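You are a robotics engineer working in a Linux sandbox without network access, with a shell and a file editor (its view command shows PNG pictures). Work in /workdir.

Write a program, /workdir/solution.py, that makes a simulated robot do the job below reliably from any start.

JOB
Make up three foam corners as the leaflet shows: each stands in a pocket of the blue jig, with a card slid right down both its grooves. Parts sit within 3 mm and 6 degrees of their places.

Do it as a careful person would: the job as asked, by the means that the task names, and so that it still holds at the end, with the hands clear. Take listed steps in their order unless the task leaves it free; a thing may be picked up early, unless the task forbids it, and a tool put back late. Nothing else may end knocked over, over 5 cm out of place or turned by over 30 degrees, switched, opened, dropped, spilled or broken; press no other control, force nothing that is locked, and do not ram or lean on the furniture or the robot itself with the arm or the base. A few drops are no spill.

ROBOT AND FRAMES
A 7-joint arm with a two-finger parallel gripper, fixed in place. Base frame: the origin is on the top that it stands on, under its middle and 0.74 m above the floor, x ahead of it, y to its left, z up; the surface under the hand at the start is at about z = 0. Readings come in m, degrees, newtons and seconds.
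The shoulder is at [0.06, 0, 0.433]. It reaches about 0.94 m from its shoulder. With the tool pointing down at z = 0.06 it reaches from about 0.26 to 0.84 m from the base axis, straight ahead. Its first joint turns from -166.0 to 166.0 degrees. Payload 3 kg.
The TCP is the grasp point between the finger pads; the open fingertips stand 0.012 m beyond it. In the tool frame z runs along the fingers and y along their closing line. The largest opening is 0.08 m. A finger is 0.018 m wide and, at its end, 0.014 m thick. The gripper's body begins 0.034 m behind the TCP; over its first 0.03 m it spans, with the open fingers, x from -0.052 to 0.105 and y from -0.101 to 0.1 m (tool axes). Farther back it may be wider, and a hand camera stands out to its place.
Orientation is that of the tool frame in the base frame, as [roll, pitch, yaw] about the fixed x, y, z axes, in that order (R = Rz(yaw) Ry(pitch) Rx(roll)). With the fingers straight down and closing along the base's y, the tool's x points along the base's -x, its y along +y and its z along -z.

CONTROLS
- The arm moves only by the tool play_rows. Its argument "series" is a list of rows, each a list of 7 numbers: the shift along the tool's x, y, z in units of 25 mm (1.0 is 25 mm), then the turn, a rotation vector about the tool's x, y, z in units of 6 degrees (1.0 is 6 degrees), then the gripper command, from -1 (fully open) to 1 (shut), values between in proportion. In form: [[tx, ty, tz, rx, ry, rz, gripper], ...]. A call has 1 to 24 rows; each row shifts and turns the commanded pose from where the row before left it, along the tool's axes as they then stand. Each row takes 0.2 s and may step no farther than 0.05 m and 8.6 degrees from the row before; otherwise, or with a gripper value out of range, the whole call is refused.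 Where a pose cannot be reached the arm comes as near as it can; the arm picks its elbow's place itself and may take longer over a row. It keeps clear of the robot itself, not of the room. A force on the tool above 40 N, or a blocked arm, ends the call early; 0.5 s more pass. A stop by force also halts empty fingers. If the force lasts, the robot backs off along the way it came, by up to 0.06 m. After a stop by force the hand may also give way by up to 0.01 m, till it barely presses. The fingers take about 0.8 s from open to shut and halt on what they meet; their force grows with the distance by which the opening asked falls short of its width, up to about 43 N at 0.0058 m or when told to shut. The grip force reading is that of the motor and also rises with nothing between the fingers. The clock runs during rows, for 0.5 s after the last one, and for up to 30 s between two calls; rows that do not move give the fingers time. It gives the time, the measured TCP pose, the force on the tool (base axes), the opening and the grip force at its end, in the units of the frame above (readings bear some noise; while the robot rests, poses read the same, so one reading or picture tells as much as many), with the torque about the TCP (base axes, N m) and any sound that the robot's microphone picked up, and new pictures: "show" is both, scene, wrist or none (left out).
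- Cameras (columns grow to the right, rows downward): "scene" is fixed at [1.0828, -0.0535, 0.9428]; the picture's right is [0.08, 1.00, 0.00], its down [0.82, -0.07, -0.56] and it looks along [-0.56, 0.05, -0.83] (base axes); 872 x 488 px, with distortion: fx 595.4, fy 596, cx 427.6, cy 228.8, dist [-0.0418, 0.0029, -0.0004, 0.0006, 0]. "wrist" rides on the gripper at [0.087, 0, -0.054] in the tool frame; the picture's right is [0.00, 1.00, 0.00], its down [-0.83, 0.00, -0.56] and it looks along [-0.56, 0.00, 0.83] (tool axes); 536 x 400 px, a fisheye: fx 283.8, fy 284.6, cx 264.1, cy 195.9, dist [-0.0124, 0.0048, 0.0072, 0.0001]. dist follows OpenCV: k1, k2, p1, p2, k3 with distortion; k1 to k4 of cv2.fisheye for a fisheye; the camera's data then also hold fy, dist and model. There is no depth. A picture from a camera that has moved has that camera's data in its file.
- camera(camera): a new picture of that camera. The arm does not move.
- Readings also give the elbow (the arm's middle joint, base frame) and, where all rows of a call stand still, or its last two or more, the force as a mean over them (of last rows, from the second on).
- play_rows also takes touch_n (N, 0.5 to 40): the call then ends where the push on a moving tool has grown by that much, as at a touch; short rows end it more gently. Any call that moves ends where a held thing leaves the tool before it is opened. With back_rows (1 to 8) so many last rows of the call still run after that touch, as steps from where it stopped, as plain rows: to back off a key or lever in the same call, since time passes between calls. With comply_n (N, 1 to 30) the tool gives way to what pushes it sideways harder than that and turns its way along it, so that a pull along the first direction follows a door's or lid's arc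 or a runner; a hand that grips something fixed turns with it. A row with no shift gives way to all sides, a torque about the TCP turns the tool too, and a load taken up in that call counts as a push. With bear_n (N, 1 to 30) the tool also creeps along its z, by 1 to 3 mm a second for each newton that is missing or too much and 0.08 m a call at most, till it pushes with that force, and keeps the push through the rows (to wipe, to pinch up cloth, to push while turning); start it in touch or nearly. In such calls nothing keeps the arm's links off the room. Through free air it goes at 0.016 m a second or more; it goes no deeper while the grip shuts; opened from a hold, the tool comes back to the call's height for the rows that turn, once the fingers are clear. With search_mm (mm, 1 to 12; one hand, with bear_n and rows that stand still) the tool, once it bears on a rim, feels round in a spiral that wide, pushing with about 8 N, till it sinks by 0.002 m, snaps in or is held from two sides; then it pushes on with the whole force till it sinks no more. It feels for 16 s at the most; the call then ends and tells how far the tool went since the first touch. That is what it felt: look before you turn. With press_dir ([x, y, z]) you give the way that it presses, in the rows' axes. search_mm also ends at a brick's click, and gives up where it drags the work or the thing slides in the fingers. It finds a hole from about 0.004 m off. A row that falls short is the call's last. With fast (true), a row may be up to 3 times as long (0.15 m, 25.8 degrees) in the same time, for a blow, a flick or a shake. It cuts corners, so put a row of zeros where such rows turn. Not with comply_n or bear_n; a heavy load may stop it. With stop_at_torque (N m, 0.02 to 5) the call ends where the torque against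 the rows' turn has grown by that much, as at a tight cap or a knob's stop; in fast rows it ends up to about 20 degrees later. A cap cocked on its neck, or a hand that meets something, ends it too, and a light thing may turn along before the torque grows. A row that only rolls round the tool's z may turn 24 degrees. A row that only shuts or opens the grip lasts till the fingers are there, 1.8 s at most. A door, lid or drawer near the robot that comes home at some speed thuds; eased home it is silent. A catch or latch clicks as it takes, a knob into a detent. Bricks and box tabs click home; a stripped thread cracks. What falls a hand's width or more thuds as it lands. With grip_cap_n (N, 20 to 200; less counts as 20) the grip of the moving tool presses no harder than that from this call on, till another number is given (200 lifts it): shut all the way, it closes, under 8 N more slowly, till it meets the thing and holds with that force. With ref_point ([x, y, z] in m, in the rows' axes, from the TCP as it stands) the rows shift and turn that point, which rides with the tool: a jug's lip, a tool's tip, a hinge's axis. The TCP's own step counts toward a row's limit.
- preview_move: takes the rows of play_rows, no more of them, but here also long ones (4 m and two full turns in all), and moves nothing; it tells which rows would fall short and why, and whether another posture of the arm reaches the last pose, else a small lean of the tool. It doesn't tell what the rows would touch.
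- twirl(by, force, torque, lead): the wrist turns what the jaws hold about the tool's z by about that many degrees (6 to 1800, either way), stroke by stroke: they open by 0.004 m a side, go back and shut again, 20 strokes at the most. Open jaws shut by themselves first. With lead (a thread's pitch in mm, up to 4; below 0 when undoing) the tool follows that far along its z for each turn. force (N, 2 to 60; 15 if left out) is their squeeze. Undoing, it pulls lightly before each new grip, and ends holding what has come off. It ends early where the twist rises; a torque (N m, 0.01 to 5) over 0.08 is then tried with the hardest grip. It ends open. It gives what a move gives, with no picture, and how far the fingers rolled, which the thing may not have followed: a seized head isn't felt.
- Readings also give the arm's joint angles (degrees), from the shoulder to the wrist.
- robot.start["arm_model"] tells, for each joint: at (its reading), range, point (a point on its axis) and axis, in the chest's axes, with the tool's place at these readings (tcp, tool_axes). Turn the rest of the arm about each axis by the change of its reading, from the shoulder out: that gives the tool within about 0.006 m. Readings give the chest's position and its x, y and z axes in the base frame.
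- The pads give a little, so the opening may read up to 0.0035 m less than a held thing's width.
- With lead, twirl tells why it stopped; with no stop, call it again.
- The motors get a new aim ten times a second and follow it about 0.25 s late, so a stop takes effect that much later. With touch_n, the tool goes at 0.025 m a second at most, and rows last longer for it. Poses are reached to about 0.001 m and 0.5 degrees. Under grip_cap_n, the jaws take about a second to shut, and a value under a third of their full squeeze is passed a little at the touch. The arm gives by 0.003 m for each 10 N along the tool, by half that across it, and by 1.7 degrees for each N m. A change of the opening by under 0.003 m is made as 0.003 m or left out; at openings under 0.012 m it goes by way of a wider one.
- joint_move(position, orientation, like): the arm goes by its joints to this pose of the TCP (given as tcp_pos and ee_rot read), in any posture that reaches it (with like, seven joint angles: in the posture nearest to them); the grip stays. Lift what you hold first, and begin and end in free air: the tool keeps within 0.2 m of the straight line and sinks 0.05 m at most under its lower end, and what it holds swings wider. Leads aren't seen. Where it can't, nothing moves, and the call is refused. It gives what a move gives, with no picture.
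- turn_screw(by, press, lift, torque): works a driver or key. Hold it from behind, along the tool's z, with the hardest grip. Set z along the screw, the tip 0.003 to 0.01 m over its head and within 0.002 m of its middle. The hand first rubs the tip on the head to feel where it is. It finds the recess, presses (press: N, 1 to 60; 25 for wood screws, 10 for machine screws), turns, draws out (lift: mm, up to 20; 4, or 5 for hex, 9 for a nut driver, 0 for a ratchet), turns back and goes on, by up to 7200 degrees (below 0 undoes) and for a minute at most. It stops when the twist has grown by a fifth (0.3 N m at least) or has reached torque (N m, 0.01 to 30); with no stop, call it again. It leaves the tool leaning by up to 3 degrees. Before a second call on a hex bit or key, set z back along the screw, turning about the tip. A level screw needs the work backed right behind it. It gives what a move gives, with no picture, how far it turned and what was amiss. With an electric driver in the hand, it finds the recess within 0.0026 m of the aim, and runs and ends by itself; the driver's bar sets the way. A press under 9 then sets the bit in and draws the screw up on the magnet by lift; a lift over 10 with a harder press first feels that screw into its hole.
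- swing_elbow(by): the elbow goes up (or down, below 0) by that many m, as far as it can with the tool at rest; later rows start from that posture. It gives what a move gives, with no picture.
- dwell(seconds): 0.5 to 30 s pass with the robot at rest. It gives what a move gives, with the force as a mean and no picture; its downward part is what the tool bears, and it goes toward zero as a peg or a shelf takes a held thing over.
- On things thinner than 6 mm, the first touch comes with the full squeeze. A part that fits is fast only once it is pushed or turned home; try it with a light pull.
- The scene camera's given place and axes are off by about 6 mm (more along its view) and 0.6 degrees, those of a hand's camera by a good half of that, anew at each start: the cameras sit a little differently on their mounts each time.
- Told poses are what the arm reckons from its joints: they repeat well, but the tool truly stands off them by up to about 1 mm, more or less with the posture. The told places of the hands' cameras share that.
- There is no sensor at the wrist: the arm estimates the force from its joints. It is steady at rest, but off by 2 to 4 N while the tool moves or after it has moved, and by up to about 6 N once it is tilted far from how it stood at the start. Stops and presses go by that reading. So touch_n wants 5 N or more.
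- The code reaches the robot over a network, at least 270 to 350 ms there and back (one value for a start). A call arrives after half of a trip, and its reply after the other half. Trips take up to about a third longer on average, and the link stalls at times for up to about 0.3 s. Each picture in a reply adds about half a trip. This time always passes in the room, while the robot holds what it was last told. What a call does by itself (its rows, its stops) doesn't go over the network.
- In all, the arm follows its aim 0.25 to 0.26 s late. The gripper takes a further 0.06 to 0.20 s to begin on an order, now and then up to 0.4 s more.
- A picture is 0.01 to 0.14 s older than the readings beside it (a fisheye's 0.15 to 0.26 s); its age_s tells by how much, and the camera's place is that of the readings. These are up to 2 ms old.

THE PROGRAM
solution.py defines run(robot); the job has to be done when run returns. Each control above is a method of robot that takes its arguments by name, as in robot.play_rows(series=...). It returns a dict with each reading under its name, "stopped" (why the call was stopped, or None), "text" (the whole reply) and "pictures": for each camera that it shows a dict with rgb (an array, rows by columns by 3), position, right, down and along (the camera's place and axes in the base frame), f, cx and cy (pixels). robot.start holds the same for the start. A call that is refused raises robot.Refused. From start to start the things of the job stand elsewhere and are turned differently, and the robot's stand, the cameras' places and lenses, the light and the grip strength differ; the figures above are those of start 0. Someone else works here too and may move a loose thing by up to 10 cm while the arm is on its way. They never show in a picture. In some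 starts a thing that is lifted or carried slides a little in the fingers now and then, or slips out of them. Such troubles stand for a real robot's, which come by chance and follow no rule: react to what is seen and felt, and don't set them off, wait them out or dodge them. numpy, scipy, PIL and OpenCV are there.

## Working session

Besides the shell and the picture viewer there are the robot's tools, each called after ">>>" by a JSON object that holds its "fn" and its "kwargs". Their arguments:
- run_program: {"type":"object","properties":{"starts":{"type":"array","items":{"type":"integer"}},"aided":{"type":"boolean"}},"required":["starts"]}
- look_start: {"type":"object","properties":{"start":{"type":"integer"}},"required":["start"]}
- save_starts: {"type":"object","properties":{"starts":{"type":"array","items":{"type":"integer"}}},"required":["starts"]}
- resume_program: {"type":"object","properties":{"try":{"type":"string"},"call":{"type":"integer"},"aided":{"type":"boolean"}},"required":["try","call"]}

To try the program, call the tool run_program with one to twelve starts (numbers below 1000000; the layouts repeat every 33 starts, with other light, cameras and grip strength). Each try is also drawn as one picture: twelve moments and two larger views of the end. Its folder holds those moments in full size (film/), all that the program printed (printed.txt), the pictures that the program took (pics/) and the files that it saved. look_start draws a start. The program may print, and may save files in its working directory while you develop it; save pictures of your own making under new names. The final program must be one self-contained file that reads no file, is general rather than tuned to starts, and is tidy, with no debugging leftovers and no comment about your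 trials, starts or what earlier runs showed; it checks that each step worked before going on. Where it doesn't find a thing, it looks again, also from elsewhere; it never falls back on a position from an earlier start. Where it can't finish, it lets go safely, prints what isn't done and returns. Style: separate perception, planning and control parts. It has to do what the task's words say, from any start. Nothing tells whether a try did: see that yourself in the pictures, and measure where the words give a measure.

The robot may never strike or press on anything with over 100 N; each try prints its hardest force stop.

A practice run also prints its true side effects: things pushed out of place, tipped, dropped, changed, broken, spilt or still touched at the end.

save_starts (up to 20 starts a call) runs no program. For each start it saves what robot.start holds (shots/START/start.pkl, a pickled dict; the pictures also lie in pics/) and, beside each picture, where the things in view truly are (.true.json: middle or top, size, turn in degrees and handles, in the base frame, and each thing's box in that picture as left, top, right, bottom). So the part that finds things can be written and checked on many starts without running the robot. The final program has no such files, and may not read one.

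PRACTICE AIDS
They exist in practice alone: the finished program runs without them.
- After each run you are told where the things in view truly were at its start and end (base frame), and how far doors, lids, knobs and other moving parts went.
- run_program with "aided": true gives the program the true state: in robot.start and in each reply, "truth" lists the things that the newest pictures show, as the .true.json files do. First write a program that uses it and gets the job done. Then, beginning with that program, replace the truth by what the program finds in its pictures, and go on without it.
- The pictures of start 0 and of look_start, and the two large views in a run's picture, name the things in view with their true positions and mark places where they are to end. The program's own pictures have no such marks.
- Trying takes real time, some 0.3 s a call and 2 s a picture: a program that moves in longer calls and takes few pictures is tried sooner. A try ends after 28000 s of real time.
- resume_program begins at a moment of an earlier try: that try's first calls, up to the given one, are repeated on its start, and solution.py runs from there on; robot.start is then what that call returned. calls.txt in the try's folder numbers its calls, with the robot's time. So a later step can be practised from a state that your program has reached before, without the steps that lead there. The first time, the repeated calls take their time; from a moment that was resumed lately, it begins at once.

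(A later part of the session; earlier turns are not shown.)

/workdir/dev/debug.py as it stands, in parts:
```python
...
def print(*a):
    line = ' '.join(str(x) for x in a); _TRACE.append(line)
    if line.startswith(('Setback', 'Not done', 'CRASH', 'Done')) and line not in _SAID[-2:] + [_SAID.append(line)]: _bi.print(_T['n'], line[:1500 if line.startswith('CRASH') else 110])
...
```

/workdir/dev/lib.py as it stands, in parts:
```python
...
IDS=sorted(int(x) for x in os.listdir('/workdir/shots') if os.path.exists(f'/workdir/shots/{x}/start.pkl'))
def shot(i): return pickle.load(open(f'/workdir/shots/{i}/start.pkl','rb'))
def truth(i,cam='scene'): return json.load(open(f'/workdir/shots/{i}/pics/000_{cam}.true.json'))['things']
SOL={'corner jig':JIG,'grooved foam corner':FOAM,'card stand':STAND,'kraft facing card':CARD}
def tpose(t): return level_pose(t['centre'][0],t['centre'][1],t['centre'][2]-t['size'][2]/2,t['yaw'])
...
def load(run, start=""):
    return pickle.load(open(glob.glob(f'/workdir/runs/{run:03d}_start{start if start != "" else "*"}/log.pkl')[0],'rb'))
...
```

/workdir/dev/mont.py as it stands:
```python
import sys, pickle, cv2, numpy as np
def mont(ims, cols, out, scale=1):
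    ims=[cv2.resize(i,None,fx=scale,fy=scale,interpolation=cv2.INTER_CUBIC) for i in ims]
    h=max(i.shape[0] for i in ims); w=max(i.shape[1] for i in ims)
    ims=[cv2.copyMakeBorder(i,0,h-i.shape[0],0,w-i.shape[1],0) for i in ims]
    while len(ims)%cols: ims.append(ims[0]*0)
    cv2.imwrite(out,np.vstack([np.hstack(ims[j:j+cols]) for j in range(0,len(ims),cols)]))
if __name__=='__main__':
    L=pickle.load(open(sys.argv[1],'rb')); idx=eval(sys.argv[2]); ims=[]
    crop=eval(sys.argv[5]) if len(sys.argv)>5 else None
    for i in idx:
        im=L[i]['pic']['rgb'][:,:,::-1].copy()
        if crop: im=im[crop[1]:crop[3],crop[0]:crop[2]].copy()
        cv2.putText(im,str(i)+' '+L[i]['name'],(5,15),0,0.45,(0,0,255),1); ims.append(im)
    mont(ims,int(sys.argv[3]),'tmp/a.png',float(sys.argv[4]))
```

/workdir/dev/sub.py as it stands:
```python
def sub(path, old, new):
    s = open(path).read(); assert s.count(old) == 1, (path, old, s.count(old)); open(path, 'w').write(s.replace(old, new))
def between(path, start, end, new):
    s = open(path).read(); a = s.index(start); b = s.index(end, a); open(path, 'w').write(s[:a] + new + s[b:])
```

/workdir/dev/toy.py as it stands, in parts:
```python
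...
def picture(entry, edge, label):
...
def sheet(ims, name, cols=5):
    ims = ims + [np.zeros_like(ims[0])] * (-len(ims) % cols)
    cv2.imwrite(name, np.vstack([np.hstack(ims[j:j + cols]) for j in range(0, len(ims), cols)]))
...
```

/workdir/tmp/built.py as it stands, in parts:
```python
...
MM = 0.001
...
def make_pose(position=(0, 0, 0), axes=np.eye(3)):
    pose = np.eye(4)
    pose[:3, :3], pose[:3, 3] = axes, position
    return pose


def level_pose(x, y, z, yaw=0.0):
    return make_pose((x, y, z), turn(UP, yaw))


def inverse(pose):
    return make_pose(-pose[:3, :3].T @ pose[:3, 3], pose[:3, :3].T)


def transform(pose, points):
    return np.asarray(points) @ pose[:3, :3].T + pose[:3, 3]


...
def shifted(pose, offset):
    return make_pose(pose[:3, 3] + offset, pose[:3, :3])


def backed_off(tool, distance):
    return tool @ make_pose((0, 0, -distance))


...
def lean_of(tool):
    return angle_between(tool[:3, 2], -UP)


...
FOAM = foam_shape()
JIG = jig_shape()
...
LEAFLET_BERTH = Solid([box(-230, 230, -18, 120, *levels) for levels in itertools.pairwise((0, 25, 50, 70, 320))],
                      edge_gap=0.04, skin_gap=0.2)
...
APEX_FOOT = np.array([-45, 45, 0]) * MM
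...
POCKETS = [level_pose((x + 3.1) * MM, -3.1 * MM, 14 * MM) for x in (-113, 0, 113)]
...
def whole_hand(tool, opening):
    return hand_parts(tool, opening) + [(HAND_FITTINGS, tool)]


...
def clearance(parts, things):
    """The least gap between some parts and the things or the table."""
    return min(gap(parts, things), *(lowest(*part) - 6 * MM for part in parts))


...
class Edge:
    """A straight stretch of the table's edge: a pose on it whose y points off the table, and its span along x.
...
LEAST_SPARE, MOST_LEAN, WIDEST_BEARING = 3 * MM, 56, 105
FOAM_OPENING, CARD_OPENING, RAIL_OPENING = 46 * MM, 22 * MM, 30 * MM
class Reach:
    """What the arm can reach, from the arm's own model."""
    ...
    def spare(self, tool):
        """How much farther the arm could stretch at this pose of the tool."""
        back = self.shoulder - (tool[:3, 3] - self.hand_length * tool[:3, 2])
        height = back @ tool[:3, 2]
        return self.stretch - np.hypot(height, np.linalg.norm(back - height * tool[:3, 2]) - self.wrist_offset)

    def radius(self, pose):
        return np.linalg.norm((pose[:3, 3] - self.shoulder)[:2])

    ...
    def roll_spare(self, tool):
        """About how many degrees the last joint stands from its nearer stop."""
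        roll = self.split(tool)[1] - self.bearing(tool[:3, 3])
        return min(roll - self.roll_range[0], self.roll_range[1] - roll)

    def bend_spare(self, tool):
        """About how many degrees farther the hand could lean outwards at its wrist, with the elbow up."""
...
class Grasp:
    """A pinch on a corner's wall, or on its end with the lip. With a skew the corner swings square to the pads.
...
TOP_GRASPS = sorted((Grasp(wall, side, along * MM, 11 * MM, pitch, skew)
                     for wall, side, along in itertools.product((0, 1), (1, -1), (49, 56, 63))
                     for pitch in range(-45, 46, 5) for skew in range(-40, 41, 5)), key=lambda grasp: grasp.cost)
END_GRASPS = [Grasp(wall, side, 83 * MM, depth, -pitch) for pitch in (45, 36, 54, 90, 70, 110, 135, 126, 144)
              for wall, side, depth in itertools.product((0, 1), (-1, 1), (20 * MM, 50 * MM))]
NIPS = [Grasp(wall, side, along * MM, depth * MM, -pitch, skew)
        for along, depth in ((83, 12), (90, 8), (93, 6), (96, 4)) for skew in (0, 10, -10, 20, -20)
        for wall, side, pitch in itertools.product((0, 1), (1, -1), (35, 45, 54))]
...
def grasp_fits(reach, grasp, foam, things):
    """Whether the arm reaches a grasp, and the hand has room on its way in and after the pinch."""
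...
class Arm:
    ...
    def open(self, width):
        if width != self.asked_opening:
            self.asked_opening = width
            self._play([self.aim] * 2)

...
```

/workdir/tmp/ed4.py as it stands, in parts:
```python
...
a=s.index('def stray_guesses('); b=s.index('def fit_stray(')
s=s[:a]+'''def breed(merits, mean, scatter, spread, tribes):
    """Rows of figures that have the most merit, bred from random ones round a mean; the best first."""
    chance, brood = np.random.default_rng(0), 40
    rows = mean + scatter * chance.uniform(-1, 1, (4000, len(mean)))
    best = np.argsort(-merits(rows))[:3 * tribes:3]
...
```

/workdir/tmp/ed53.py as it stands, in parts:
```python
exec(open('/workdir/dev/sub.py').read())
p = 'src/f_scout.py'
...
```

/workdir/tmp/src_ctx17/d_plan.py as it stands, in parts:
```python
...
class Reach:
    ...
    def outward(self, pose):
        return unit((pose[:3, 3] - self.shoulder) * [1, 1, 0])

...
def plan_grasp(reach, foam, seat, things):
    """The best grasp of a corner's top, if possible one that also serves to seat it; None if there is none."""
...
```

```bash
cd /workdir && cat src/d_plan.py
```

```text
# ======================================================================================
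# Planning
# ======================================================================================

# ---- The arm's reach and its ways ----------------------------------------------------

HAND_DOWN = np.diag([-1.0, 1.0, -1.0])
TRAVEL_HEIGHT, CARRY_HEIGHT, SWING_HEIGHT, SEARCH_HEIGHT, OVER_LEAFLET = 0.19, 0.225, 0.26, 0.32, 0.36
INNER_RADIUS, CARD_RADIUS = 0.36, 0.33  # how near to the robot's axis the hand travels, and takes a card
LEAST_SPARE, MOST_LEAN, WIDEST_BEARING = 3 * MM, 56, 105
FOAM_OPENING, CARD_OPENING, RAIL_OPENING = 46 * MM, 22 * MM, 30 * MM


class Reach:
    """What the arm can reach, from the arm's own model."""

    def __init__(self, start):
        model = start["arm_model"]
        points, along = np.array(model["point"]), np.array(model["tool_axes"])[2]
        self.shoulder = np.array(start["chest position"]) + points[0] @ np.array(start["chest axes"])
        self.upper_arm, self.forearm = np.linalg.norm([points[3] - points[0], points[4] - points[3]], axis=1)
        self.stretch = self.upper_arm + self.forearm
        self.least_bend = model["range"][5][0] + angle_between(points[4] - points[3], model["axis"][4])
        hand = np.array(model["tcp"]) - points[4]
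        self.hand_length = abs(hand @ along)
        self.wrist_offset = np.sqrt(hand @ hand - self.hand_length ** 2)
        self.roll_range = -np.array(model["range"][6])[::-1]

    def spare(self, tool):
        """How much farther the arm could stretch at this pose of the tool."""
        back = self.shoulder - (tool[:3, 3] - self.hand_length * tool[:3, 2])
        height = back @ tool[:3, 2]
        return self.stretch - np.hypot(height, np.linalg.norm(back - height * tool[:3, 2]) - self.wrist_offset)

    def radius(self, pose):
        return np.linalg.norm((pose[:3, 3] - self.shoulder)[:2])

    def wrist_radius(self, tools):
        wrists = tools[..., :2, 3] - self.hand_length * tools[..., :2, 2]
        return np.linalg.norm(wrists - self.shoulder[:2], axis=-1)

    def bearing(self, position):
        return np.degrees(np.arctan2(position[1] - self.shoulder[1], position[0] - self.shoulder[0]))

    def outward(self, pose):
        return unit((pose[:3, 3] - self.shoulder) * [1, 1, 0])

    def at_radius(self, tool, radius):
        return shifted(tool, self.outward(tool) * (radius - self.radius(tool)))

    def kept_out(self, tool, radius=INNER_RADIUS):
        """The pose, moved away from the robot's body if it lies inside the radius."""
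        return self.at_radius(tool, max(radius, self.radius(tool)))

    def within(self, tool):
        """The pose, drawn in towards the robot as far as the arm needs to reach it."""
        while self.spare(tool) < LEAST_SPARE and self.radius(tool) > INNER_RADIUS:
            tool = self.at_radius(tool, self.radius(tool) - 3 * MM)
        return tool

    def split(self, tool):
        """A tool's turn as its lean from straight down and its heading, counted as the last joint counts it."""
        axis = np.cross(-UP, tool[:3, 2])
        lean = axis / max(np.linalg.norm(axis), 1e-12) * angle_between(-UP, tool[:3, 2])
        upright = make_pose(axes=Rotation.from_rotvec(-lean, degrees=True).as_matrix() @ tool[:3, :3] @ HAND_DOWN)
        middle = self.roll_range.mean() + self.bearing(tool[:3, 3])
        return lean, middle + (yaw_of(upright) - middle + 180) % 360 - 180

    def roll_spare(self, tool):
        """About how many degrees the last joint stands from its nearer stop."""
        roll = self.split(tool)[1] - self.bearing(tool[:3, 3])
        return min(roll - self.roll_range[0], self.roll_range[1] - roll)

    def bend_spare(self, tool):
        """About how many degrees farther the hand could lean outwards at its wrist, with the elbow up."""
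        outward = self.outward(tool)
        lean = np.arcsin(tool[:3, 2] @ outward)
        wrist = (tool[:3, 3] - self.shoulder - self.hand_length * tool[:3, 2]
                 - self.wrist_offset * (np.cos(lean) * outward + np.sin(lean) * UP))
        span = np.linalg.norm(wrist)
        corner = np.arccos(min(1, (span ** 2 + self.forearm ** 2 - self.upper_arm ** 2) / (2 * span * self.forearm)))
        return angle_between(wrist, -UP) - np.degrees(corner + lean) - self.least_bend

    def allows(self, poses, stretch=LEAST_SPARE, roll=15):
        """Whether the arm can take all these poses of the tool with so much to spare."""
        return all(self.spare(tool) > stretch and self.roll_spare(tool) > roll and self.bend_spare(tool) > roll / 3
                   for tool in poses)

    def upright_place(self, tool):
        """The pose, moved to where the upper arm stands nearly upright, so that its roll hardly swings the hand."""
        return shifted(self.at_radius(at_height(tool, 0.4), 0.6), self.hand_length * (tool[:3, 2] + UP))

    def plain_posture(self, tool):
        """Rough joint angles for a pose, with the elbow straight up."""
        bearing = self.bearing(tool[:3, 3])
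        return np.array([bearing, 10, 0, 110, 0, 60, bearing - self.split(tool)[1]])

    def path(self, start, goal, stride, turn_stride=8.0):
        """Poses along the straight line, the hand turning the way round that keeps its last joint in range."""
        (lean0, yaw0), (lean1, yaw1) = self.split(start), self.split(goal)
        if apart(start, goal)[1] < 20:
            yaw1 = yaw0 + (yaw1 - yaw0 + 180) % 360 - 180
        swing = np.hypot(np.linalg.norm(lean1 - lean0), yaw1 - yaw0) * 1.1
        count = int(max(1, np.ceil(apart(start, goal)[0] / stride), np.ceil(swing / turn_stride)))
        least = min(self.radius(start), self.radius(goal), INNER_RADIUS) - MM

        def pose_at(part):
            lean = Rotation.from_rotvec(lean0 + part * (lean1 - lean0), degrees=True).as_matrix()
            axes = lean @ turn(UP, yaw0 + part * (yaw1 - yaw0)) @ HAND_DOWN
            return self.kept_out(make_pose(start[:3, 3] + part * (goal[:3, 3] - start[:3, 3]), axes), least)

        for count in range(count, 10 * count):
            poses = [pose_at(part) for part in np.arange(1, count + 1) / count]
            if max(np.linalg.norm((a - b)[:3, 3]) for a, b in zip(poses, [start] + poses)) < 1.15 * stride:
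                break
        return poses


def viewpoint(reach, mount, target, heading, height, slope=60):
    """A pose of the tool at a height from which the hand's camera looks down a slope at a point, along a heading."""
    natural = np.degrees(np.arcsin(mount[2, 2]))
    outward = heading + (reach.bearing(target) - heading + 180) % 360 - 180
    options = itertools.product(np.linspace(heading, outward, 7), range(slope, 14, -7), (0, 20, -20, 40, -40))
    for way, tilt, pan in sorted(options, key=lambda o: abs(o[0] - heading) - 2 * o[1] + abs(o[2]) / 3):
        upright = turn(UP, way + pan) @ HAND_DOWN
        axes = turn(upright[:, 1], tilt - natural) @ upright
        sight, tool = turn(UP, -pan) @ axes @ mount[:3, 2], make_pose(target - axes @ mount[:3, 3], axes)
        tool = reach.kept_out(shifted(tool, sight * (height - tool[2, 3]) / sight[2]))
        if reach.allows([tool], 0.015) and abs(reach.bearing(tool[:3, 3])) < WIDEST_BEARING:
            return tool
    raise Trouble("that place is too far away to look at")


def plan_crossing(reach, start, goal, height, obstacles):
    """Where the hand rises to and comes down from between two poses: at a height, or higher to clear obstacles."""
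    for level in (height, OVER_LEAFLET):
        ends = [reach.within(reach.kept_out(at_height(pose, max(level, pose[2, 3])))) for pose in (start, goal)]
        if all(gap(whole_hand(pose, FOAM_OPENING), obstacles) > 0 for pose in reach.path(*ends, 0.05, 20)):
            break
    return ends


def hand_has_room(poses, opening, things, edge, margin=2 * MM):
    """Whether the hand keeps clear of the things and of the table, which ends at its edge, at all these poses."""
    rims = np.reshape([transform(pose, CARD.edge_points) for solid, pose in things if solid is CARD], (-1, 3))
    for tool in poses:
        hand = whole_hand(tool, opening)
        points = points_of(hand)
        beyond, above = transform(inverse(edge.pose), points)[:, 1:].T
        if (np.maximum(beyond, above).min() < margin or gap_from(points, things + ROBOT_BODY) < margin
                or gap_from(rims, hand) < margin):
            return False
    return True


# ---- Corners -------------------------------------------------------------------------

LEVEL, STANDING, TUMBLED = 3, 8, 35  # grades of tilt
ELBOW_ROOM = 0.22  # a corner this near to a stray card may be in the hand's way


class Grasp:
    """A pinch on a corner's wall, or on its end with the lip. With a skew the corner swings square to the pads.

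    It knows the tool's pose in the corner's frame, and the corner's in the tool's frame once it is held.
    """

    def __init__(self, wall, side, along, depth, pitch, skew=0):
        self.wall, self.skew, self.width = wall, skew, WALL if along < LIP_BEGINS else WALL_AND_LIP
        way = WALL_WAYS[wall]
        point = APEX_FOOT + along * way + self.width / 2 * WALL_WAYS[1 - wall] + (FOAM_HEIGHT - depth) * UP
        closing = np.cross(-UP, side * way)
        axes = turn(closing, side * pitch) @ np.c_[side * way, closing, -UP]
        self.tool = make_pose(point, turn(way, skew) @ axes)
        self.held = inverse(make_pose(point, axes))
        self.cost = abs(pitch) + 2.5 * abs(skew) + 0.4 * abs(along - 56 * MM) / MM + 3 * (side < 0)
        self.upright = abs(pitch) <= 10


# Grasps for a corner that stands, for one that has tumbled, and for one that stands almost out of reach.
TOP_GRASPS = sorted((Grasp(wall, side, along * MM, 11 * MM, pitch, skew)
                     for wall, side, along in itertools.product((0, 1), (1, -1), (49, 56, 63))
                     for pitch in range(-45, 46, 5) for skew in range(-40, 41, 5)), key=lambda grasp: grasp.cost)
END_GRASPS = [Grasp(wall, side, 83 * MM, depth, -pitch) for pitch in (45, 36, 54, 90, 70, 110, 135, 126, 144)
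              for wall, side, depth in itertools.product((0, 1), (-1, 1), (20 * MM, 50 * MM))]
NIPS = [Grasp(wall, side, along * MM, depth * MM, -pitch, skew)
        for along, depth in ((83, 12), (90, 8), (93, 6), (96, 4)) for skew in (0, 10, -10, 20, -20)
        for wall, side, pitch in itertools.product((0, 1), (1, -1), (35, 45, 54))]
RESTS = [np.eye(4), *(make_pose(45 * MM * UP, turn(np.cross(way, UP), 90)) @ make_pose(-FOAM.middle)
                      for way in WALL_WAYS)]


def grasp_fits(reach, grasp, foam, things):
    """Whether the arm reaches a grasp, and the hand has room on its way in and after the pinch."""
    tool = foam @ grasp.tool
    if lean_of(tool) > MOST_LEAN or not reach.allows([tool], 0, 20):
        return False
    way_in = [backed_off(tool, d) for d in (0, 0.012, 0.024)]
    return (all(clearance(whole_hand(pose, FOAM_OPENING), [(FOAM, foam)]) > 2 * MM for pose in way_in)
            and clearance(whole_hand(foam @ inverse(grasp.held), grasp.width + 3 * MM), [(FOAM, foam)]) > 1 * MM
            and all(clearance(whole_hand(pose, FOAM_OPENING), things) > 4 * MM for pose in way_in[::2]))


def can_seat(reach, tool, things):
    """Whether the tool can take this pose to stand a corner in the jig."""
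    return lean_of(tool) < 27.5 and reach.allows([tool], 0.015) and gap(whole_hand(tool, FOAM_OPENING), things) > 2 * MM


def plan_grasp(reach, foam, seat, things):
    """The best grasp of a corner's top, if possible one that also serves to seat it; None if there is none."""
    best = None
    for grasp in TOP_GRASPS:
        if best and grasp.cost >= best[0]:
            break
        tool, placing = foam @ grasp.tool, seat @ inverse(grasp.held)
        if reach.spare(tool) < LEAST_SPARE:
            continue
        direct = grasp.upright and reach.allows([placing], 0.02, 20)
        strain = np.interp(reach.spare(tool), (0, 0.01, 0.02), (25, 5, 0))
        cost = grasp.cost + strain + 0.2 * max(0, 70 - reach.roll_spare(tool))
        cramp = 0.2 * max(0, 70 - reach.roll_spare(placing)) + 0.5 * max(0, 0.34 - reach.radius(placing)) / MM
        cost += min(cramp, 29) if direct else 30
        if (not best or cost < best[0]) and grasp_fits(reach, grasp, foam, things):
            best = cost, grasp


def plan_tug(reach, foam, nip, things):
    """The shift that draws a corner nearer to the robot and leaves it and the hand the most room."""
    def room(shift):
        parts = [(FOAM, foam), *whole_hand(foam @ nip.tool, FOAM_OPENING)]
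        return min(gap(placed(make_pose(shift), parts), tall(things)), 0.01)

    return max((-length * turn(UP, yaw) @ reach.outward(foam)
                for length in (0.06, 0.04) for yaw in (0, 25, -25, 45, -45)), key=room)


def resting_places(reach, foam, held, landmarks, edge, things, stray_cards):
    """Free places within easy reach, near the landmarks, where a held corner can be put down to be taken anew.

    It is stood upright if the hand can lean that far, and else laid on a wall, crosswise to the arm.
    Places that leave the hand room round stray cards come first.
    """
    stance = next((stance for stance in RESTS if lean_of(stance @ inverse(held)) < MOST_LEAN), RESTS[-1])
    bounds, middle = [pose[:3, 3] for pose in landmarks], transform(foam, FOAM.middle)
    options = []
    for x, y in middle[:2] + np.array(list(itertools.product(np.arange(-0.4, 0.41, 0.025), repeat=2))):
        spot = level_pose(x, y, 6 * MM)
        outside = max(0, -depth_within(bounds, spot[:3, 3]))
        if outside < 0.1 and 0.42 < reach.radius(spot) < 0.76 and edge.inside(spot) > 0.07:
            cramp = sum(max(0, ELBOW_ROOM + 0.04 - apart(spot, footing(card))[0]) for card in stray_cards)
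            options += [(np.hypot(*(middle[:2] - (x, y))) + 2 * outside + 5 * cramp + abs(swing) * MM, spot, swing)
                        for swing in range(-180, 180, 30)]
    for _, spot, swing in sorted(options, key=lambda option: option[0]):
        place = spot @ level_pose(0, 0, 0, yaw_of(foam @ inverse(stance)) + swing) @ stance
        tool = place @ inverse(held)
        if (reach.allows([tool], 0.02, 20) and abs(place[:3, 2] @ reach.outward(place)) < 0.6
                and gap([(FOAM, place)], things) > 25 * MM
                and clearance(whole_hand(tool, FOAM_OPENING), things) > 6 * MM):
            yield place


def plan_low_route(reach, start, goal, held, things):
    """Poses of the tool that carry a corner round the tall things; they end short of the goal where that can't be.

    The corner keeps to the stretch of table between the jig and the corners, where nothing else stands.
    """
    load = [(FOAM, start @ held), (FOAM, goal @ held)]
    bounds = np.vstack([transform(pose, solid.corners) for solid, pose in things + load if solid in (FOAM, JIG)])
    points = transform(inverse(start), points_of([load[0], *whole_hand(start, WALL)])[::5])

    def room(poses):
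        return min(gap_from(transform(pose, points), tall(things)) for pose in poses)

    def free(first, last):
        poses = reach.path(first, last, 15 * MM)
        return (all(depth_within(bounds, transform(pose @ held, FOAM.middle)) > 0.02 for pose in poses)
                and all(reach.spare(pose) > 0 for pose in poses) and all(room([pose]) > least for pose in poses))

    def exits(end):
        shifts = [turn(UP, yaw)[:, 0] * length for length in (0.06, 0.12) for yaw in range(0, 360, 30)]
        return [pose for pose in (shifted(end, shift) for shift in [0.0, *shifts]) if free(end, pose)]

    least = min(12 * MM, room([start, goal]) - MM)
    outs, ins = exits(start), exits(goal)
    routes = sorted(itertools.product(outs, ins),
                    key=lambda route: sum(apart(*leg)[0] for leg in zip((start, *route), (*route, goal))))
    for route in routes[:60]:
        if free(*route):
            return [*route, goal]
    return [min(outs + [start], key=lambda pose: apart(pose, goal)[0])]


# ---- Cards and their stand -----------------------------------------------------------

CARD_GRIP_DEPTHS = 8 * MM, 5 * MM, 2 * MM
RAIL_GRIP = 22 * MM


def away_from_robot(reach, stand):
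    """The level direction across the stand's slots that leads away from the robot."""
    across = stand[:3, 1] * [1, 1, 0]
    return across * np.sign(across @ (stand[:3, 3] - reach.shoulder))


def plan_card_order(reach, stand, slots, jig, strays):
    """Slots in the order to use them: those clear of stray things first, the outer line first, the jig's side first."""
    def rank(slot):
        card = stand @ SLOTS[slot]
        parts = [(CARD, card), *hand_parts(card @ inverse(card_in_hand(CARD_GRIP_DEPTHS[0])), CARD_OPENING)]
        return gap(parts, strays) < MM, -round(SLOTS[slot][:3, 3] @ away, 3), apart(card, jig)[0]

    away = stand[:3, :3].T @ away_from_robot(reach, stand)
    return sorted(slots, key=rank)


def plan_stand_shift(reach, stand, slots, edge, things, stray_cards):
    """How to draw the stand away from the robot's body so that the hand gets at the cards in these slots.

    It stops before it meets a thing, comes near the table's edge or could sweep a stray card over that.
    """
    def innermost(shift):
        return min(reach.radius(shifted(stand, shift * away) @ SLOTS[slot]) for slot in slots)

    def is_safe(shift):
        moved = shifted(stand, shift * away)
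        swept = [footing(card) for card in stray_cards
                 if gap_from(transform(card, CARD.edge_points) * [1, 1, 0] + MM * UP, [(STAND, moved)]) < MM]
        return (edge.inside(moved) > 0.065 and gap([(STAND, moved)], things) > 4 * MM
                and all(edge.inside(shifted(card, shift * away)) > 0.01 for card in swept))

    shift, away = 0.0, away_from_robot(reach, stand)
    if innermost(shift) < CARD_RADIUS - 0.015:
        while innermost(shift) < CARD_RADIUS and is_safe(shift + 5 * MM):
            shift += 5 * MM
    return shift * away


def roomier_places(reach, stand, jig, edge, things):
    """Free places for the stand, farther from the jig and the robot's body; the roomiest first."""
    def room(place):
        return min(reach.radius(place), 0.42) + apart(place, jig)[0]

    places = [shifted(stand, length * turn(UP, yaw) @ edge.pose[:3, 0])
              for length in (0.06, 0.1, 0.14) for yaw in range(0, 360, 15)]
    margin = min(0.1, edge.margin(stand) - 2 * MM)
    return sorted((place for place in places if edge.margin(place) > margin and room(place) > room(stand) + 0.02
                   and abs(reach.bearing(place[:3, 3])) < WIDEST_BEARING - 8
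                   and gap([(STAND, place)], things + ROBOT_BODY) > 5 * MM), key=room, reverse=True)


def plan_stand_return(reach, stand, home):
    """Where to slide the stand on its way home: from far to the side, first to the line on which it was drawn out."""
    away = away_from_robot(reach, home)
    drawn_out = shifted(home, away * ((stand - home)[:3, 3] @ away))
    return drawn_out if min(apart(drawn_out, home)[0], apart(drawn_out, stand)[0]) > 0.05 else home


def plan_rail_grasp(reach, stand, goal, things, strays):
    """The pose of the tool that pinches a slot's rails and has room to slide the stand; None if there is none."""
    options = []
    for slot, flip in itertools.product(SLOTS, (0, 180)):
        grip = at_height(slot, RAIL_GRIP) @ make_pose(axes=turn(UP, flip) @ HAND_DOWN)
        way = [stand @ step_pose(part * step_between(stand, goal)) @ grip for part in np.linspace(0, 1, 5)]
        room = min(gap(whole_hand(pose, RAIL_OPENING), things + ROBOT_BODY) for pose in way)
        roll = min(map(reach.roll_spare, way))
        if room > 5 * MM and roll > 15 and gap(whole_hand(way[0], RAIL_OPENING), strays) > 3 * MM:
            options.append((3 * min(room, 0.015) + reach.radius(way[-1]) + 1e-4 * roll, way[0]))
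    return max(options, key=lambda option: option[0])[1] if options else None


def card_in_hand(depth, slant=0):
    """A card in the tool's frame, its x towards the camera, pinched so far below its top, or aslant at a corner."""
    axes = turn([0, 1, 0], -slant) @ np.diag([1.0, -1.0, -1.0])
    return inverse(make_pose((-17 * MM * min(slant / 45, 1), 0, CARD_HEIGHT - depth), axes))


def plan_card_grasp(reach, card, things):
    """The pose of the tool that pinches a card's top, and the card in the tool's frame."""
    options = []
    for flip, depth in itertools.product((0, 180), CARD_GRIP_DEPTHS):
        held = card_in_hand(depth)
        tool = card @ level_pose(0, 0, 0, flip) @ inverse(held)
        room = min(gap(whole_hand(tool, CARD_OPENING), things), 3 * MM)
        options.append((20 * room / MM + depth / MM + 0.2 * min(reach.roll_spare(tool), 90), tool, held))
    return max(options, key=lambda option: option[0])[1:]
```

```bash
cd /workdir && grep -n "" runs/070_start12/trace.txt | sed -n '/OFFSET 1 \[-0.1 -0.6  0. \]/,/no loose/p' | cut -c1-260 | tail -20; cat dev/lib.py; cat dev/tnip.py
```

```text
708:   OFFSET 1 [-0.1 -0.6  0. ] [-0.  -0.  -0.2] {0: 1, 1: 1}
709:434 1016s move<travel<look_at n24 p[632.2 412.9 320.1] r[176.5, -3.0, -97.0] w10.4 F[-0.8, 1.3, -0.8] q[ 40  37  -5  80   4  67 -49]  
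710:435 1019s move<travel<look_at n7 p[705.6 411.7 320.5] r[179.9, -4.2, -147.9] w10.4 F[-2.6, 1.5, -1.5] q[ 39  53 -12  53  10  79  -3]  
711:436 1020s picture<wrist<new n1 p[705.4 411.8 320.3] r[179.9, -4.2, -147.6] w10.4 F[-2.6, 1.2, -1.7] q[ 39  53 -12  53  10  79  -4]  
712:   VIEW 104 wrist
713:   find grooved foam corner (818.0 484.0 5.0 y98.9 t4.1) merit 0.93  err [0.5 0.5 1.9] -0.1 1.9s
714:   grasp None
715:Setback: no loose corner can be gripped.
import glob, os, json, pickle, sys
src=''.join(open(f).read() for f in sorted(glob.glob('/workdir/src/*.py')))
open('/workdir/tmp/built.py','w').write(src)
exec(compile(src,'/workdir/tmp/built.py','exec'))
sys.path.insert(0,'/workdir/dev')
from mont import mont
IDS=sorted(int(x) for x in os.listdir('/workdir/shots') if os.path.exists(f'/workdir/shots/{x}/start.pkl'))
def shot(i): return pickle.load(open(f'/workdir/shots/{i}/start.pkl','rb'))
def truth(i,cam='scene'): return json.load(open(f'/workdir/shots/{i}/pics/000_{cam}.true.json'))['things']
SOL={'corner jig':JIG,'grooved foam corner':FOAM,'card stand':STAND,'kraft facing card':CARD}
def tpose(t): return level_pose(t['centre'][0],t['centre'][1],t['centre'][2]-t['size'][2]/2,t['yaw'])
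def draw(view,items,scale=2,crop=None,label='',others=()):
    im=cv2.resize(np.clip(view.image,0,255).astype(np.uint8)[:,:,::-1],None,fx=scale,fy=scale,interpolation=cv2.INTER_CUBIC)
    for k,(s,p) in enumerate(items):
        for u in visible_edges(view,s,p,[o for j,o in enumerate(items) if j!=k]+list(others))[1]:
            cv2.circle(im,tuple(np.round((u+.5)*scale-.5).astype(int)),1 if scale>1.9 else 0,(0,0,255),-1)
    if crop: im=im[int(crop[1]*scale):int(crop[3]*scale),int(crop[0]*scale):int(crop[2]*scale)].copy()
    cv2.putText(im,str(label),(4,14),0,.5,(0,255,255),1)
    return im
np.set_printoptions(precision=2,suppress=True,linewidth=170)
def load(run, start=""):
    return pickle.load(open(glob.glob(f'/workdir/runs/{run:03d}_start{start if start != "" else "*"}/log.pkl')[0],'rb'))
def lview(e):
    v=View(e['pic'],e['cast'],e['told'],e['error'],e['tool'],e['opening']); return v
def lfits(e): return [(SOL[f['name']],f['pose']) for f in e['fits']]
exec(open('/workdir/dev/lib.py').read())
R=Reach(shot(27))
foam=level_pose(.9425,.2202,0,-105.3)
for along,depth in ((63,11),(68,6),(70,3),(83,12),(90,8),(93,6),(96,4)):
    best=[]
    for wall,side,pitch,skew in itertools.product((0,1),(1,-1),range(-55,56,5),range(-40,41,5)):
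        g=Grasp(wall,side,along*MM,depth*MM,pitch,skew); t=foam@g.tool
        best.append((round(R.spare(t)*1e3,1),wall,side,pitch,skew,round(R.roll_spare(t)),round(lean_of(t))))
    best.sort(reverse=True); print(along,depth,best[:3],[b for b in best if abs(b[4])<=10][:1])
```

```bash
cd /workdir && cat > tmp/t9.py <<'EOF'
exec(open('/workdir/dev/lib.py').read())
L = load(70, 12); R = Reach(shot(12))
foam = [f['pose'] for f in L[104]['fits']][0]
print(foam, R.radius(foam))
jig = [f['pose'] for f in L[103]['fits'] if f['name'] == 'corner jig'][0]
things = [(JIG, jig)]
for name, G in (('top', TOP_GRASPS), ('end', END_GRASPS), ('nip', NIPS)):
    rows = []
    for g in G:
        t = foam @ g.tool
        if R.spare(t) > -0.012:
            rows.append((round(R.spare(t) * 1e3, 1), g.wall, round(g.cost), g.skew, round(lean_of(t)), round(R.roll_spare(t)), round(R.bend_spare(t)), grasp_fits(R, g, foam, things), transform(inverse(make_pose(APEX_FOOT)), g.tool[:3, 3]) * 1e3))
    rows.sort(key=lambda r: -r[0]); print(name, len(rows), sum(r[7] for r in rows))
    for r in rows[:12]: print('  ', r)
    print('  fits'); 
    for r in [r for r in rows if r[7]][:8]: print('  ', r)
EOF
python3 tmp/t9.py
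```

```text
[[-0.15 -0.99 -0.01  0.82]
 [ 0.99 -0.15  0.07  0.48]
 [-0.07  0.    1.    0.01]
 [ 0.    0.    0.    1.  ]] 0.8992426219591486
top 282 4
   (np.float64(8.5), 0, 128, -40, 44, 14, 39, False, array([ 49., -10.,  89.]))
   (np.float64(8.5), 0, 131, -40, 44, 134, 39, False, array([ 49., -10.,  89.]))
   (np.float64(8.5), 0, 133, -40, 46, 16, 39, False, array([ 49., -10.,  89.]))
   (np.float64(8.5), 0, 136, -40, 46, 132, 39, False, array([ 49., -10.,  89.]))
   (np.float64(8.3), 0, 123, -40, 42, 13, 41, False, array([ 49., -10.,  89.]))
   (np.float64(8.3), 0, 126, -40, 42, 135, 41, False, array([ 49., -10.,  89.]))
   (np.float64(8.3), 0, 138, -40, 48, 18, 40, False, array([ 49., -10.,  89.]))
   (np.float64(8.3), 0, 141, -40, 48, 130, 40, False, array([ 49., -10.,  89.]))
   (np.float64(7.7), 0, 143, -40, 51, 20, 44, False, array([ 49., -10.,  89.]))
   (np.float64(7.7), 0, 146, -40, 51, 128, 44, False, array([ 49., -10.,  89.]))
   (np.float64(7.5), 0, 118, -40, 41, 11, 43, False, array([ 49., -10.,  89.]))
   (np.float64(7.5), 0, 121, -40, 41, 137, 43, False, array([ 49., -10.,  89.]))
  fits
   (np.float64(2.7), 0, 106, -30, 36, 136, 55, True, array([ 49., -10.,  89.]))
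   (np.float64(1.6), 0, 101, -30, 33, 138, 57, True, array([ 49., -10.,  89.]))
   (np.float64(0.3), 0, 108, -30, 38, 135, 57, True, array([ 56., -10.,  89.]))
   (np.float64(0.1), 0, 113, -30, 41, 134, 55, True, array([ 56., -10.,  89.]))
end 0 0
  fits
nip 0 0
  fits
```

```bash
cd /workdir && cat > tmp/t10.py <<'EOF'
exec(open('/workdir/dev/lib.py').read())
R = Reach(shot(12))
def selffit(g):
    foam = level_pose(0, 0, 0.005); tool = foam @ g.tool
    way_in = [backed_off(tool, d) for d in (0, 0.012, 0.024)]
    return (lean_of(tool) <= MOST_LEAN and all(clearance(whole_hand(pose, FOAM_OPENING), [(FOAM, foam)]) > 2 * MM for pose in way_in)
            and clearance(whole_hand(foam @ inverse(g.held), g.width + 3 * MM), [(FOAM, foam)]) > 1 * MM)
fam = {}
fam['top'] = [g for g in TOP_GRASPS if abs(g.skew) >= 15 or g.cost > 20]
fam['nip'] = NIPS
for along, depth in ((49, 7), (49, 4), (42, 7), (42, 4), (36, 4), (36, 1), (33, -1)):
    fam[along, depth] = [Grasp(w, s, along * MM, depth * MM, p, k) for w in (0, 1) for s in (1, -1) for p in range(-45, 46, 15) for k in range(-45, 46, 5)]
cache = {}
print('yaw of apex from the way to the robot; spare at radius 0.9')
for name, G in fam.items():
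    out = []
    for yaw in range(0, 181, 15):
        foam = level_pose(0.96, 0, 0.005, 45 + yaw)
        for g in sorted(G, key=lambda g: -R.spare(foam @ g.tool)):
            if R.roll_spare(foam @ g.tool) > 20 and cache.setdefault(id(g), cache.get(id(g)) if id(g) in cache else selffit(g)):
                out.append('%4.0f/%3d' % (R.spare(foam @ g.tool) * 1e3, g.skew)); break
        else: out.append('  none  ')
    print('%-9s' % (name,), ' '.join(out))
EOF
python3 tmp/t10.py
```

```text
yaw of apex from the way to the robot; spare at radius 0.9
top          0/ 30    6/-30    5/-30    5/-30   10/-30   16/-30   15/-30    8/-30    0/-30   -9/  5  -16/ 30  -25/ 25  -34/ 30
nip       -175/ 20 -130/-20  -85/-20  -44/-20   -7/-20   20/-20   36/-20   41/-20   38/ 10   32/ 10   23/ 10   11/ 20   -7/ 20
(49, 7)      3/ 30    8/-30    6/-30    6/-30    8/-30    7/-30   -1/-30  -15/-30  -37/-30  -63/-25  -80/-20  -81/-20  -83/-20
(49, 4)      4/ 30    9/-30    7/-30    7/-30    9/-30    8/-30    0/-30  -14/-30  -37/-30  -60/-20  -69/-25  -71/-25  -75/-25
(42, 7)     none     none     none     none     none     none     none     none     none     none     none     none     none  
(42, 4)     none     none     none     none     none     none     none     none     none     none     none     none     none  
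(36, 4)     none     none     none     none     none     none     none     none     none     none     none     none     none  
(36, 1)     none     none     none     none     none     none     none     none     none     none     none     none     none  
(33, -1)    none     none     none     none     none     none     none     none     none     none     none     none     none  
```

```bash
cd /workdir && cat > tmp/ed54.py <<'EOF'
exec(open('/workdir/dev/sub.py').read())
p = 'src/d_plan.py'
sub(p, '''        self.cost = abs(pitch) + 2.5 * abs(skew) + 0.4 * abs(along - 56 * MM) / MM + 3 * (side < 0)
''', '''        self.cost = abs(pitch) + 2.5 * abs(skew) + 0.4 * abs(along - 56 * MM) / MM + 3 * (side < 0)
        self.cost += 100 * (depth < 10 * MM)
''')
sub(p, '''TOP_GRASPS = sorted((Grasp(wall, side, along * MM, 11 * MM, pitch, skew)
                     for wall, side, along in itertools.product((0, 1), (1, -1), (49, 56, 63))
''', '''TOP_GRASPS = sorted((Grasp(wall, side, along * MM, depth * MM, pitch, skew)
                     for wall, side in itertools.product((0, 1), (1, -1))
                     for along, depth in ((49, 11), (56, 11), (63, 11), (49, 5))
''')
EOF
python3 tmp/ed54.py && cat > tmp/t11.py <<'EOF'
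exec(open('/workdir/dev/lib.py').read())
import time
rng = np.random.default_rng(0)
for i in range(33):
    if i not in IDS: print(i, 'no shot'); continue
    R = Reach(shot(i)); ts = truth(i) + truth(i, 'wrist')
    jig = [tpose(t) for t in ts if t['name'] == 'corner jig']
    foams = []
    for t in ts:
        if t['name'] == 'grooved foam corner' and all(np.linalg.norm(np.subtract(t['centre'], f['centre'])) > 0.01 for f in foams): foams.append(t)
    out = []
    for t in foams:
        f = level_pose(*t['centre'][:2], 0.005, t['yaw'])
        if R.radius(f) < 0.82: out.append('r%.0f' % (R.radius(f) * 1e3)); continue
        res = []
        for push in (0, 2, 4, 6, 10):
            g = plan_grasp(R, shifted(f, push * MM * R.outward(f)), jig[0] @ POCKETS[2], [])
            ff = shifted(f, push * MM * R.outward(f))
            res.append('%d' % g.cost if g else 'nip' if any(grasp_fits(R, n, ff, []) for n in NIPS) else 'NONE')
        out.append('r%.0f %s' % (R.radius(f) * 1e3, '/'.join(res)))
    print(i, out)
EOF
python3 tmp/t11.py
```

```text
0 ['r771', 'r645', 'r709']
1 ['r718', 'r602', 'r769']
2 ['r804', 'r637', 'r797']
3 no shot
4 ['r831 10/10/10/10/12', 'r616', 'r718']
5 ['r844 12/12/12/25/20', 'r727', 'r869 53/53/53/53/65']
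6 ['r868 35/40/40/40/52', 'r663', 'r739']
7 ['r842 12/12/12/12/20', 'r724', 'r874 53/53/53/53/65']
8 ['r802', 'r699', 'r860 22/22/22/27/27']
9 ['r771', 'r674', 'r877 35/35/35/40/40']
10 ['r750', 'r636', 'r761']
11 ['r821 8/10/10/13/13', 'r726', 'r858 53/53/53/65/65']
12 ['r863 30/35/35/35/40', 'r735', 'r899 95/100/200/NONE/NONE']
13 ['r777', 'r653', 'r787']
14 ['r852 28/28/28/40/40', 'r681', 'r794']
15 ['r831 10/12/12/12/12', 'r721', 'r841 28/28/28/38/40']
16 ['r855 77/77/90/90/nip', 'r739', 'r872 55/58/60/65/68']
17 ['r857 72/77/85/90/nip', 'r727', 'r856 22/22/22/22/27']
18 ['r784', 'r663', 'r767']
19 ['r844 15/15/15/28/20', 'r727', 'r837 25/25/28/28/35']
20 ['r829 12/12/12/12/12', 'r709', 'r834 20/23/25/28/28']
21 ['r836 12/15/17/17/22', 'r657', 'r800']
22 ['r853 20/22/22/22/22', 'r733', 'r841 28/28/33/33/38']
23 ['r885 78/78/78/90/90', 'r717', 'r863 27/27/30/35/35']
24 ['r877 53/53/63/65/65', 'r664', 'r827 12/12/25/25/22']
25 ['r829 15/15/15/15/15', 'r709', 'r832 13/13/15/15/20']
26 ['r884 65/65/65/65/78', 'r680', 'r870 58/60/63/65/73']
27 ['r850 35/35/40/40/40', 'r663', 'r775']
28 ['r844 12/12/12/25/20', 'r727', 'r845 22/22/22/22/27']
29 ['r797', 'r681', 'r794']
30 ['r744', 'r630', 'r743']
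31 ['r781', 'r662', 'r806']
32 ['r710', 'r626', 'r830 10/10/12/12/12']
```

```bash
cd /workdir && cat > tmp/t12.py <<'EOF'
exec(open('/workdir/dev/toy.py').read())
import sys
run, st = int(sys.argv[1]), int(sys.argv[2])
L = load(run, st); ims = []
N = dict(SOL); N[None] = LEAFLET_BERTH
for k, e in enumerate(L):
    if 'plan' in e and (len(sys.argv) < 4 or k in eval(sys.argv[3])):
        card, fut, ed, things = e['plan']; edge = Edge.__new__(Edge); edge.__dict__.update(ed)
        ims.append(picture(('v%d' % k, card, None, [(N[n], p) for n, p in things]), edge, 'c%d' % e['call']))
sheet(ims[:20], '/workdir/tmp/a.png')
EOF
ZOOM=0.7 python3 tmp/t12.py 70 1
```

```text
(no output)
```

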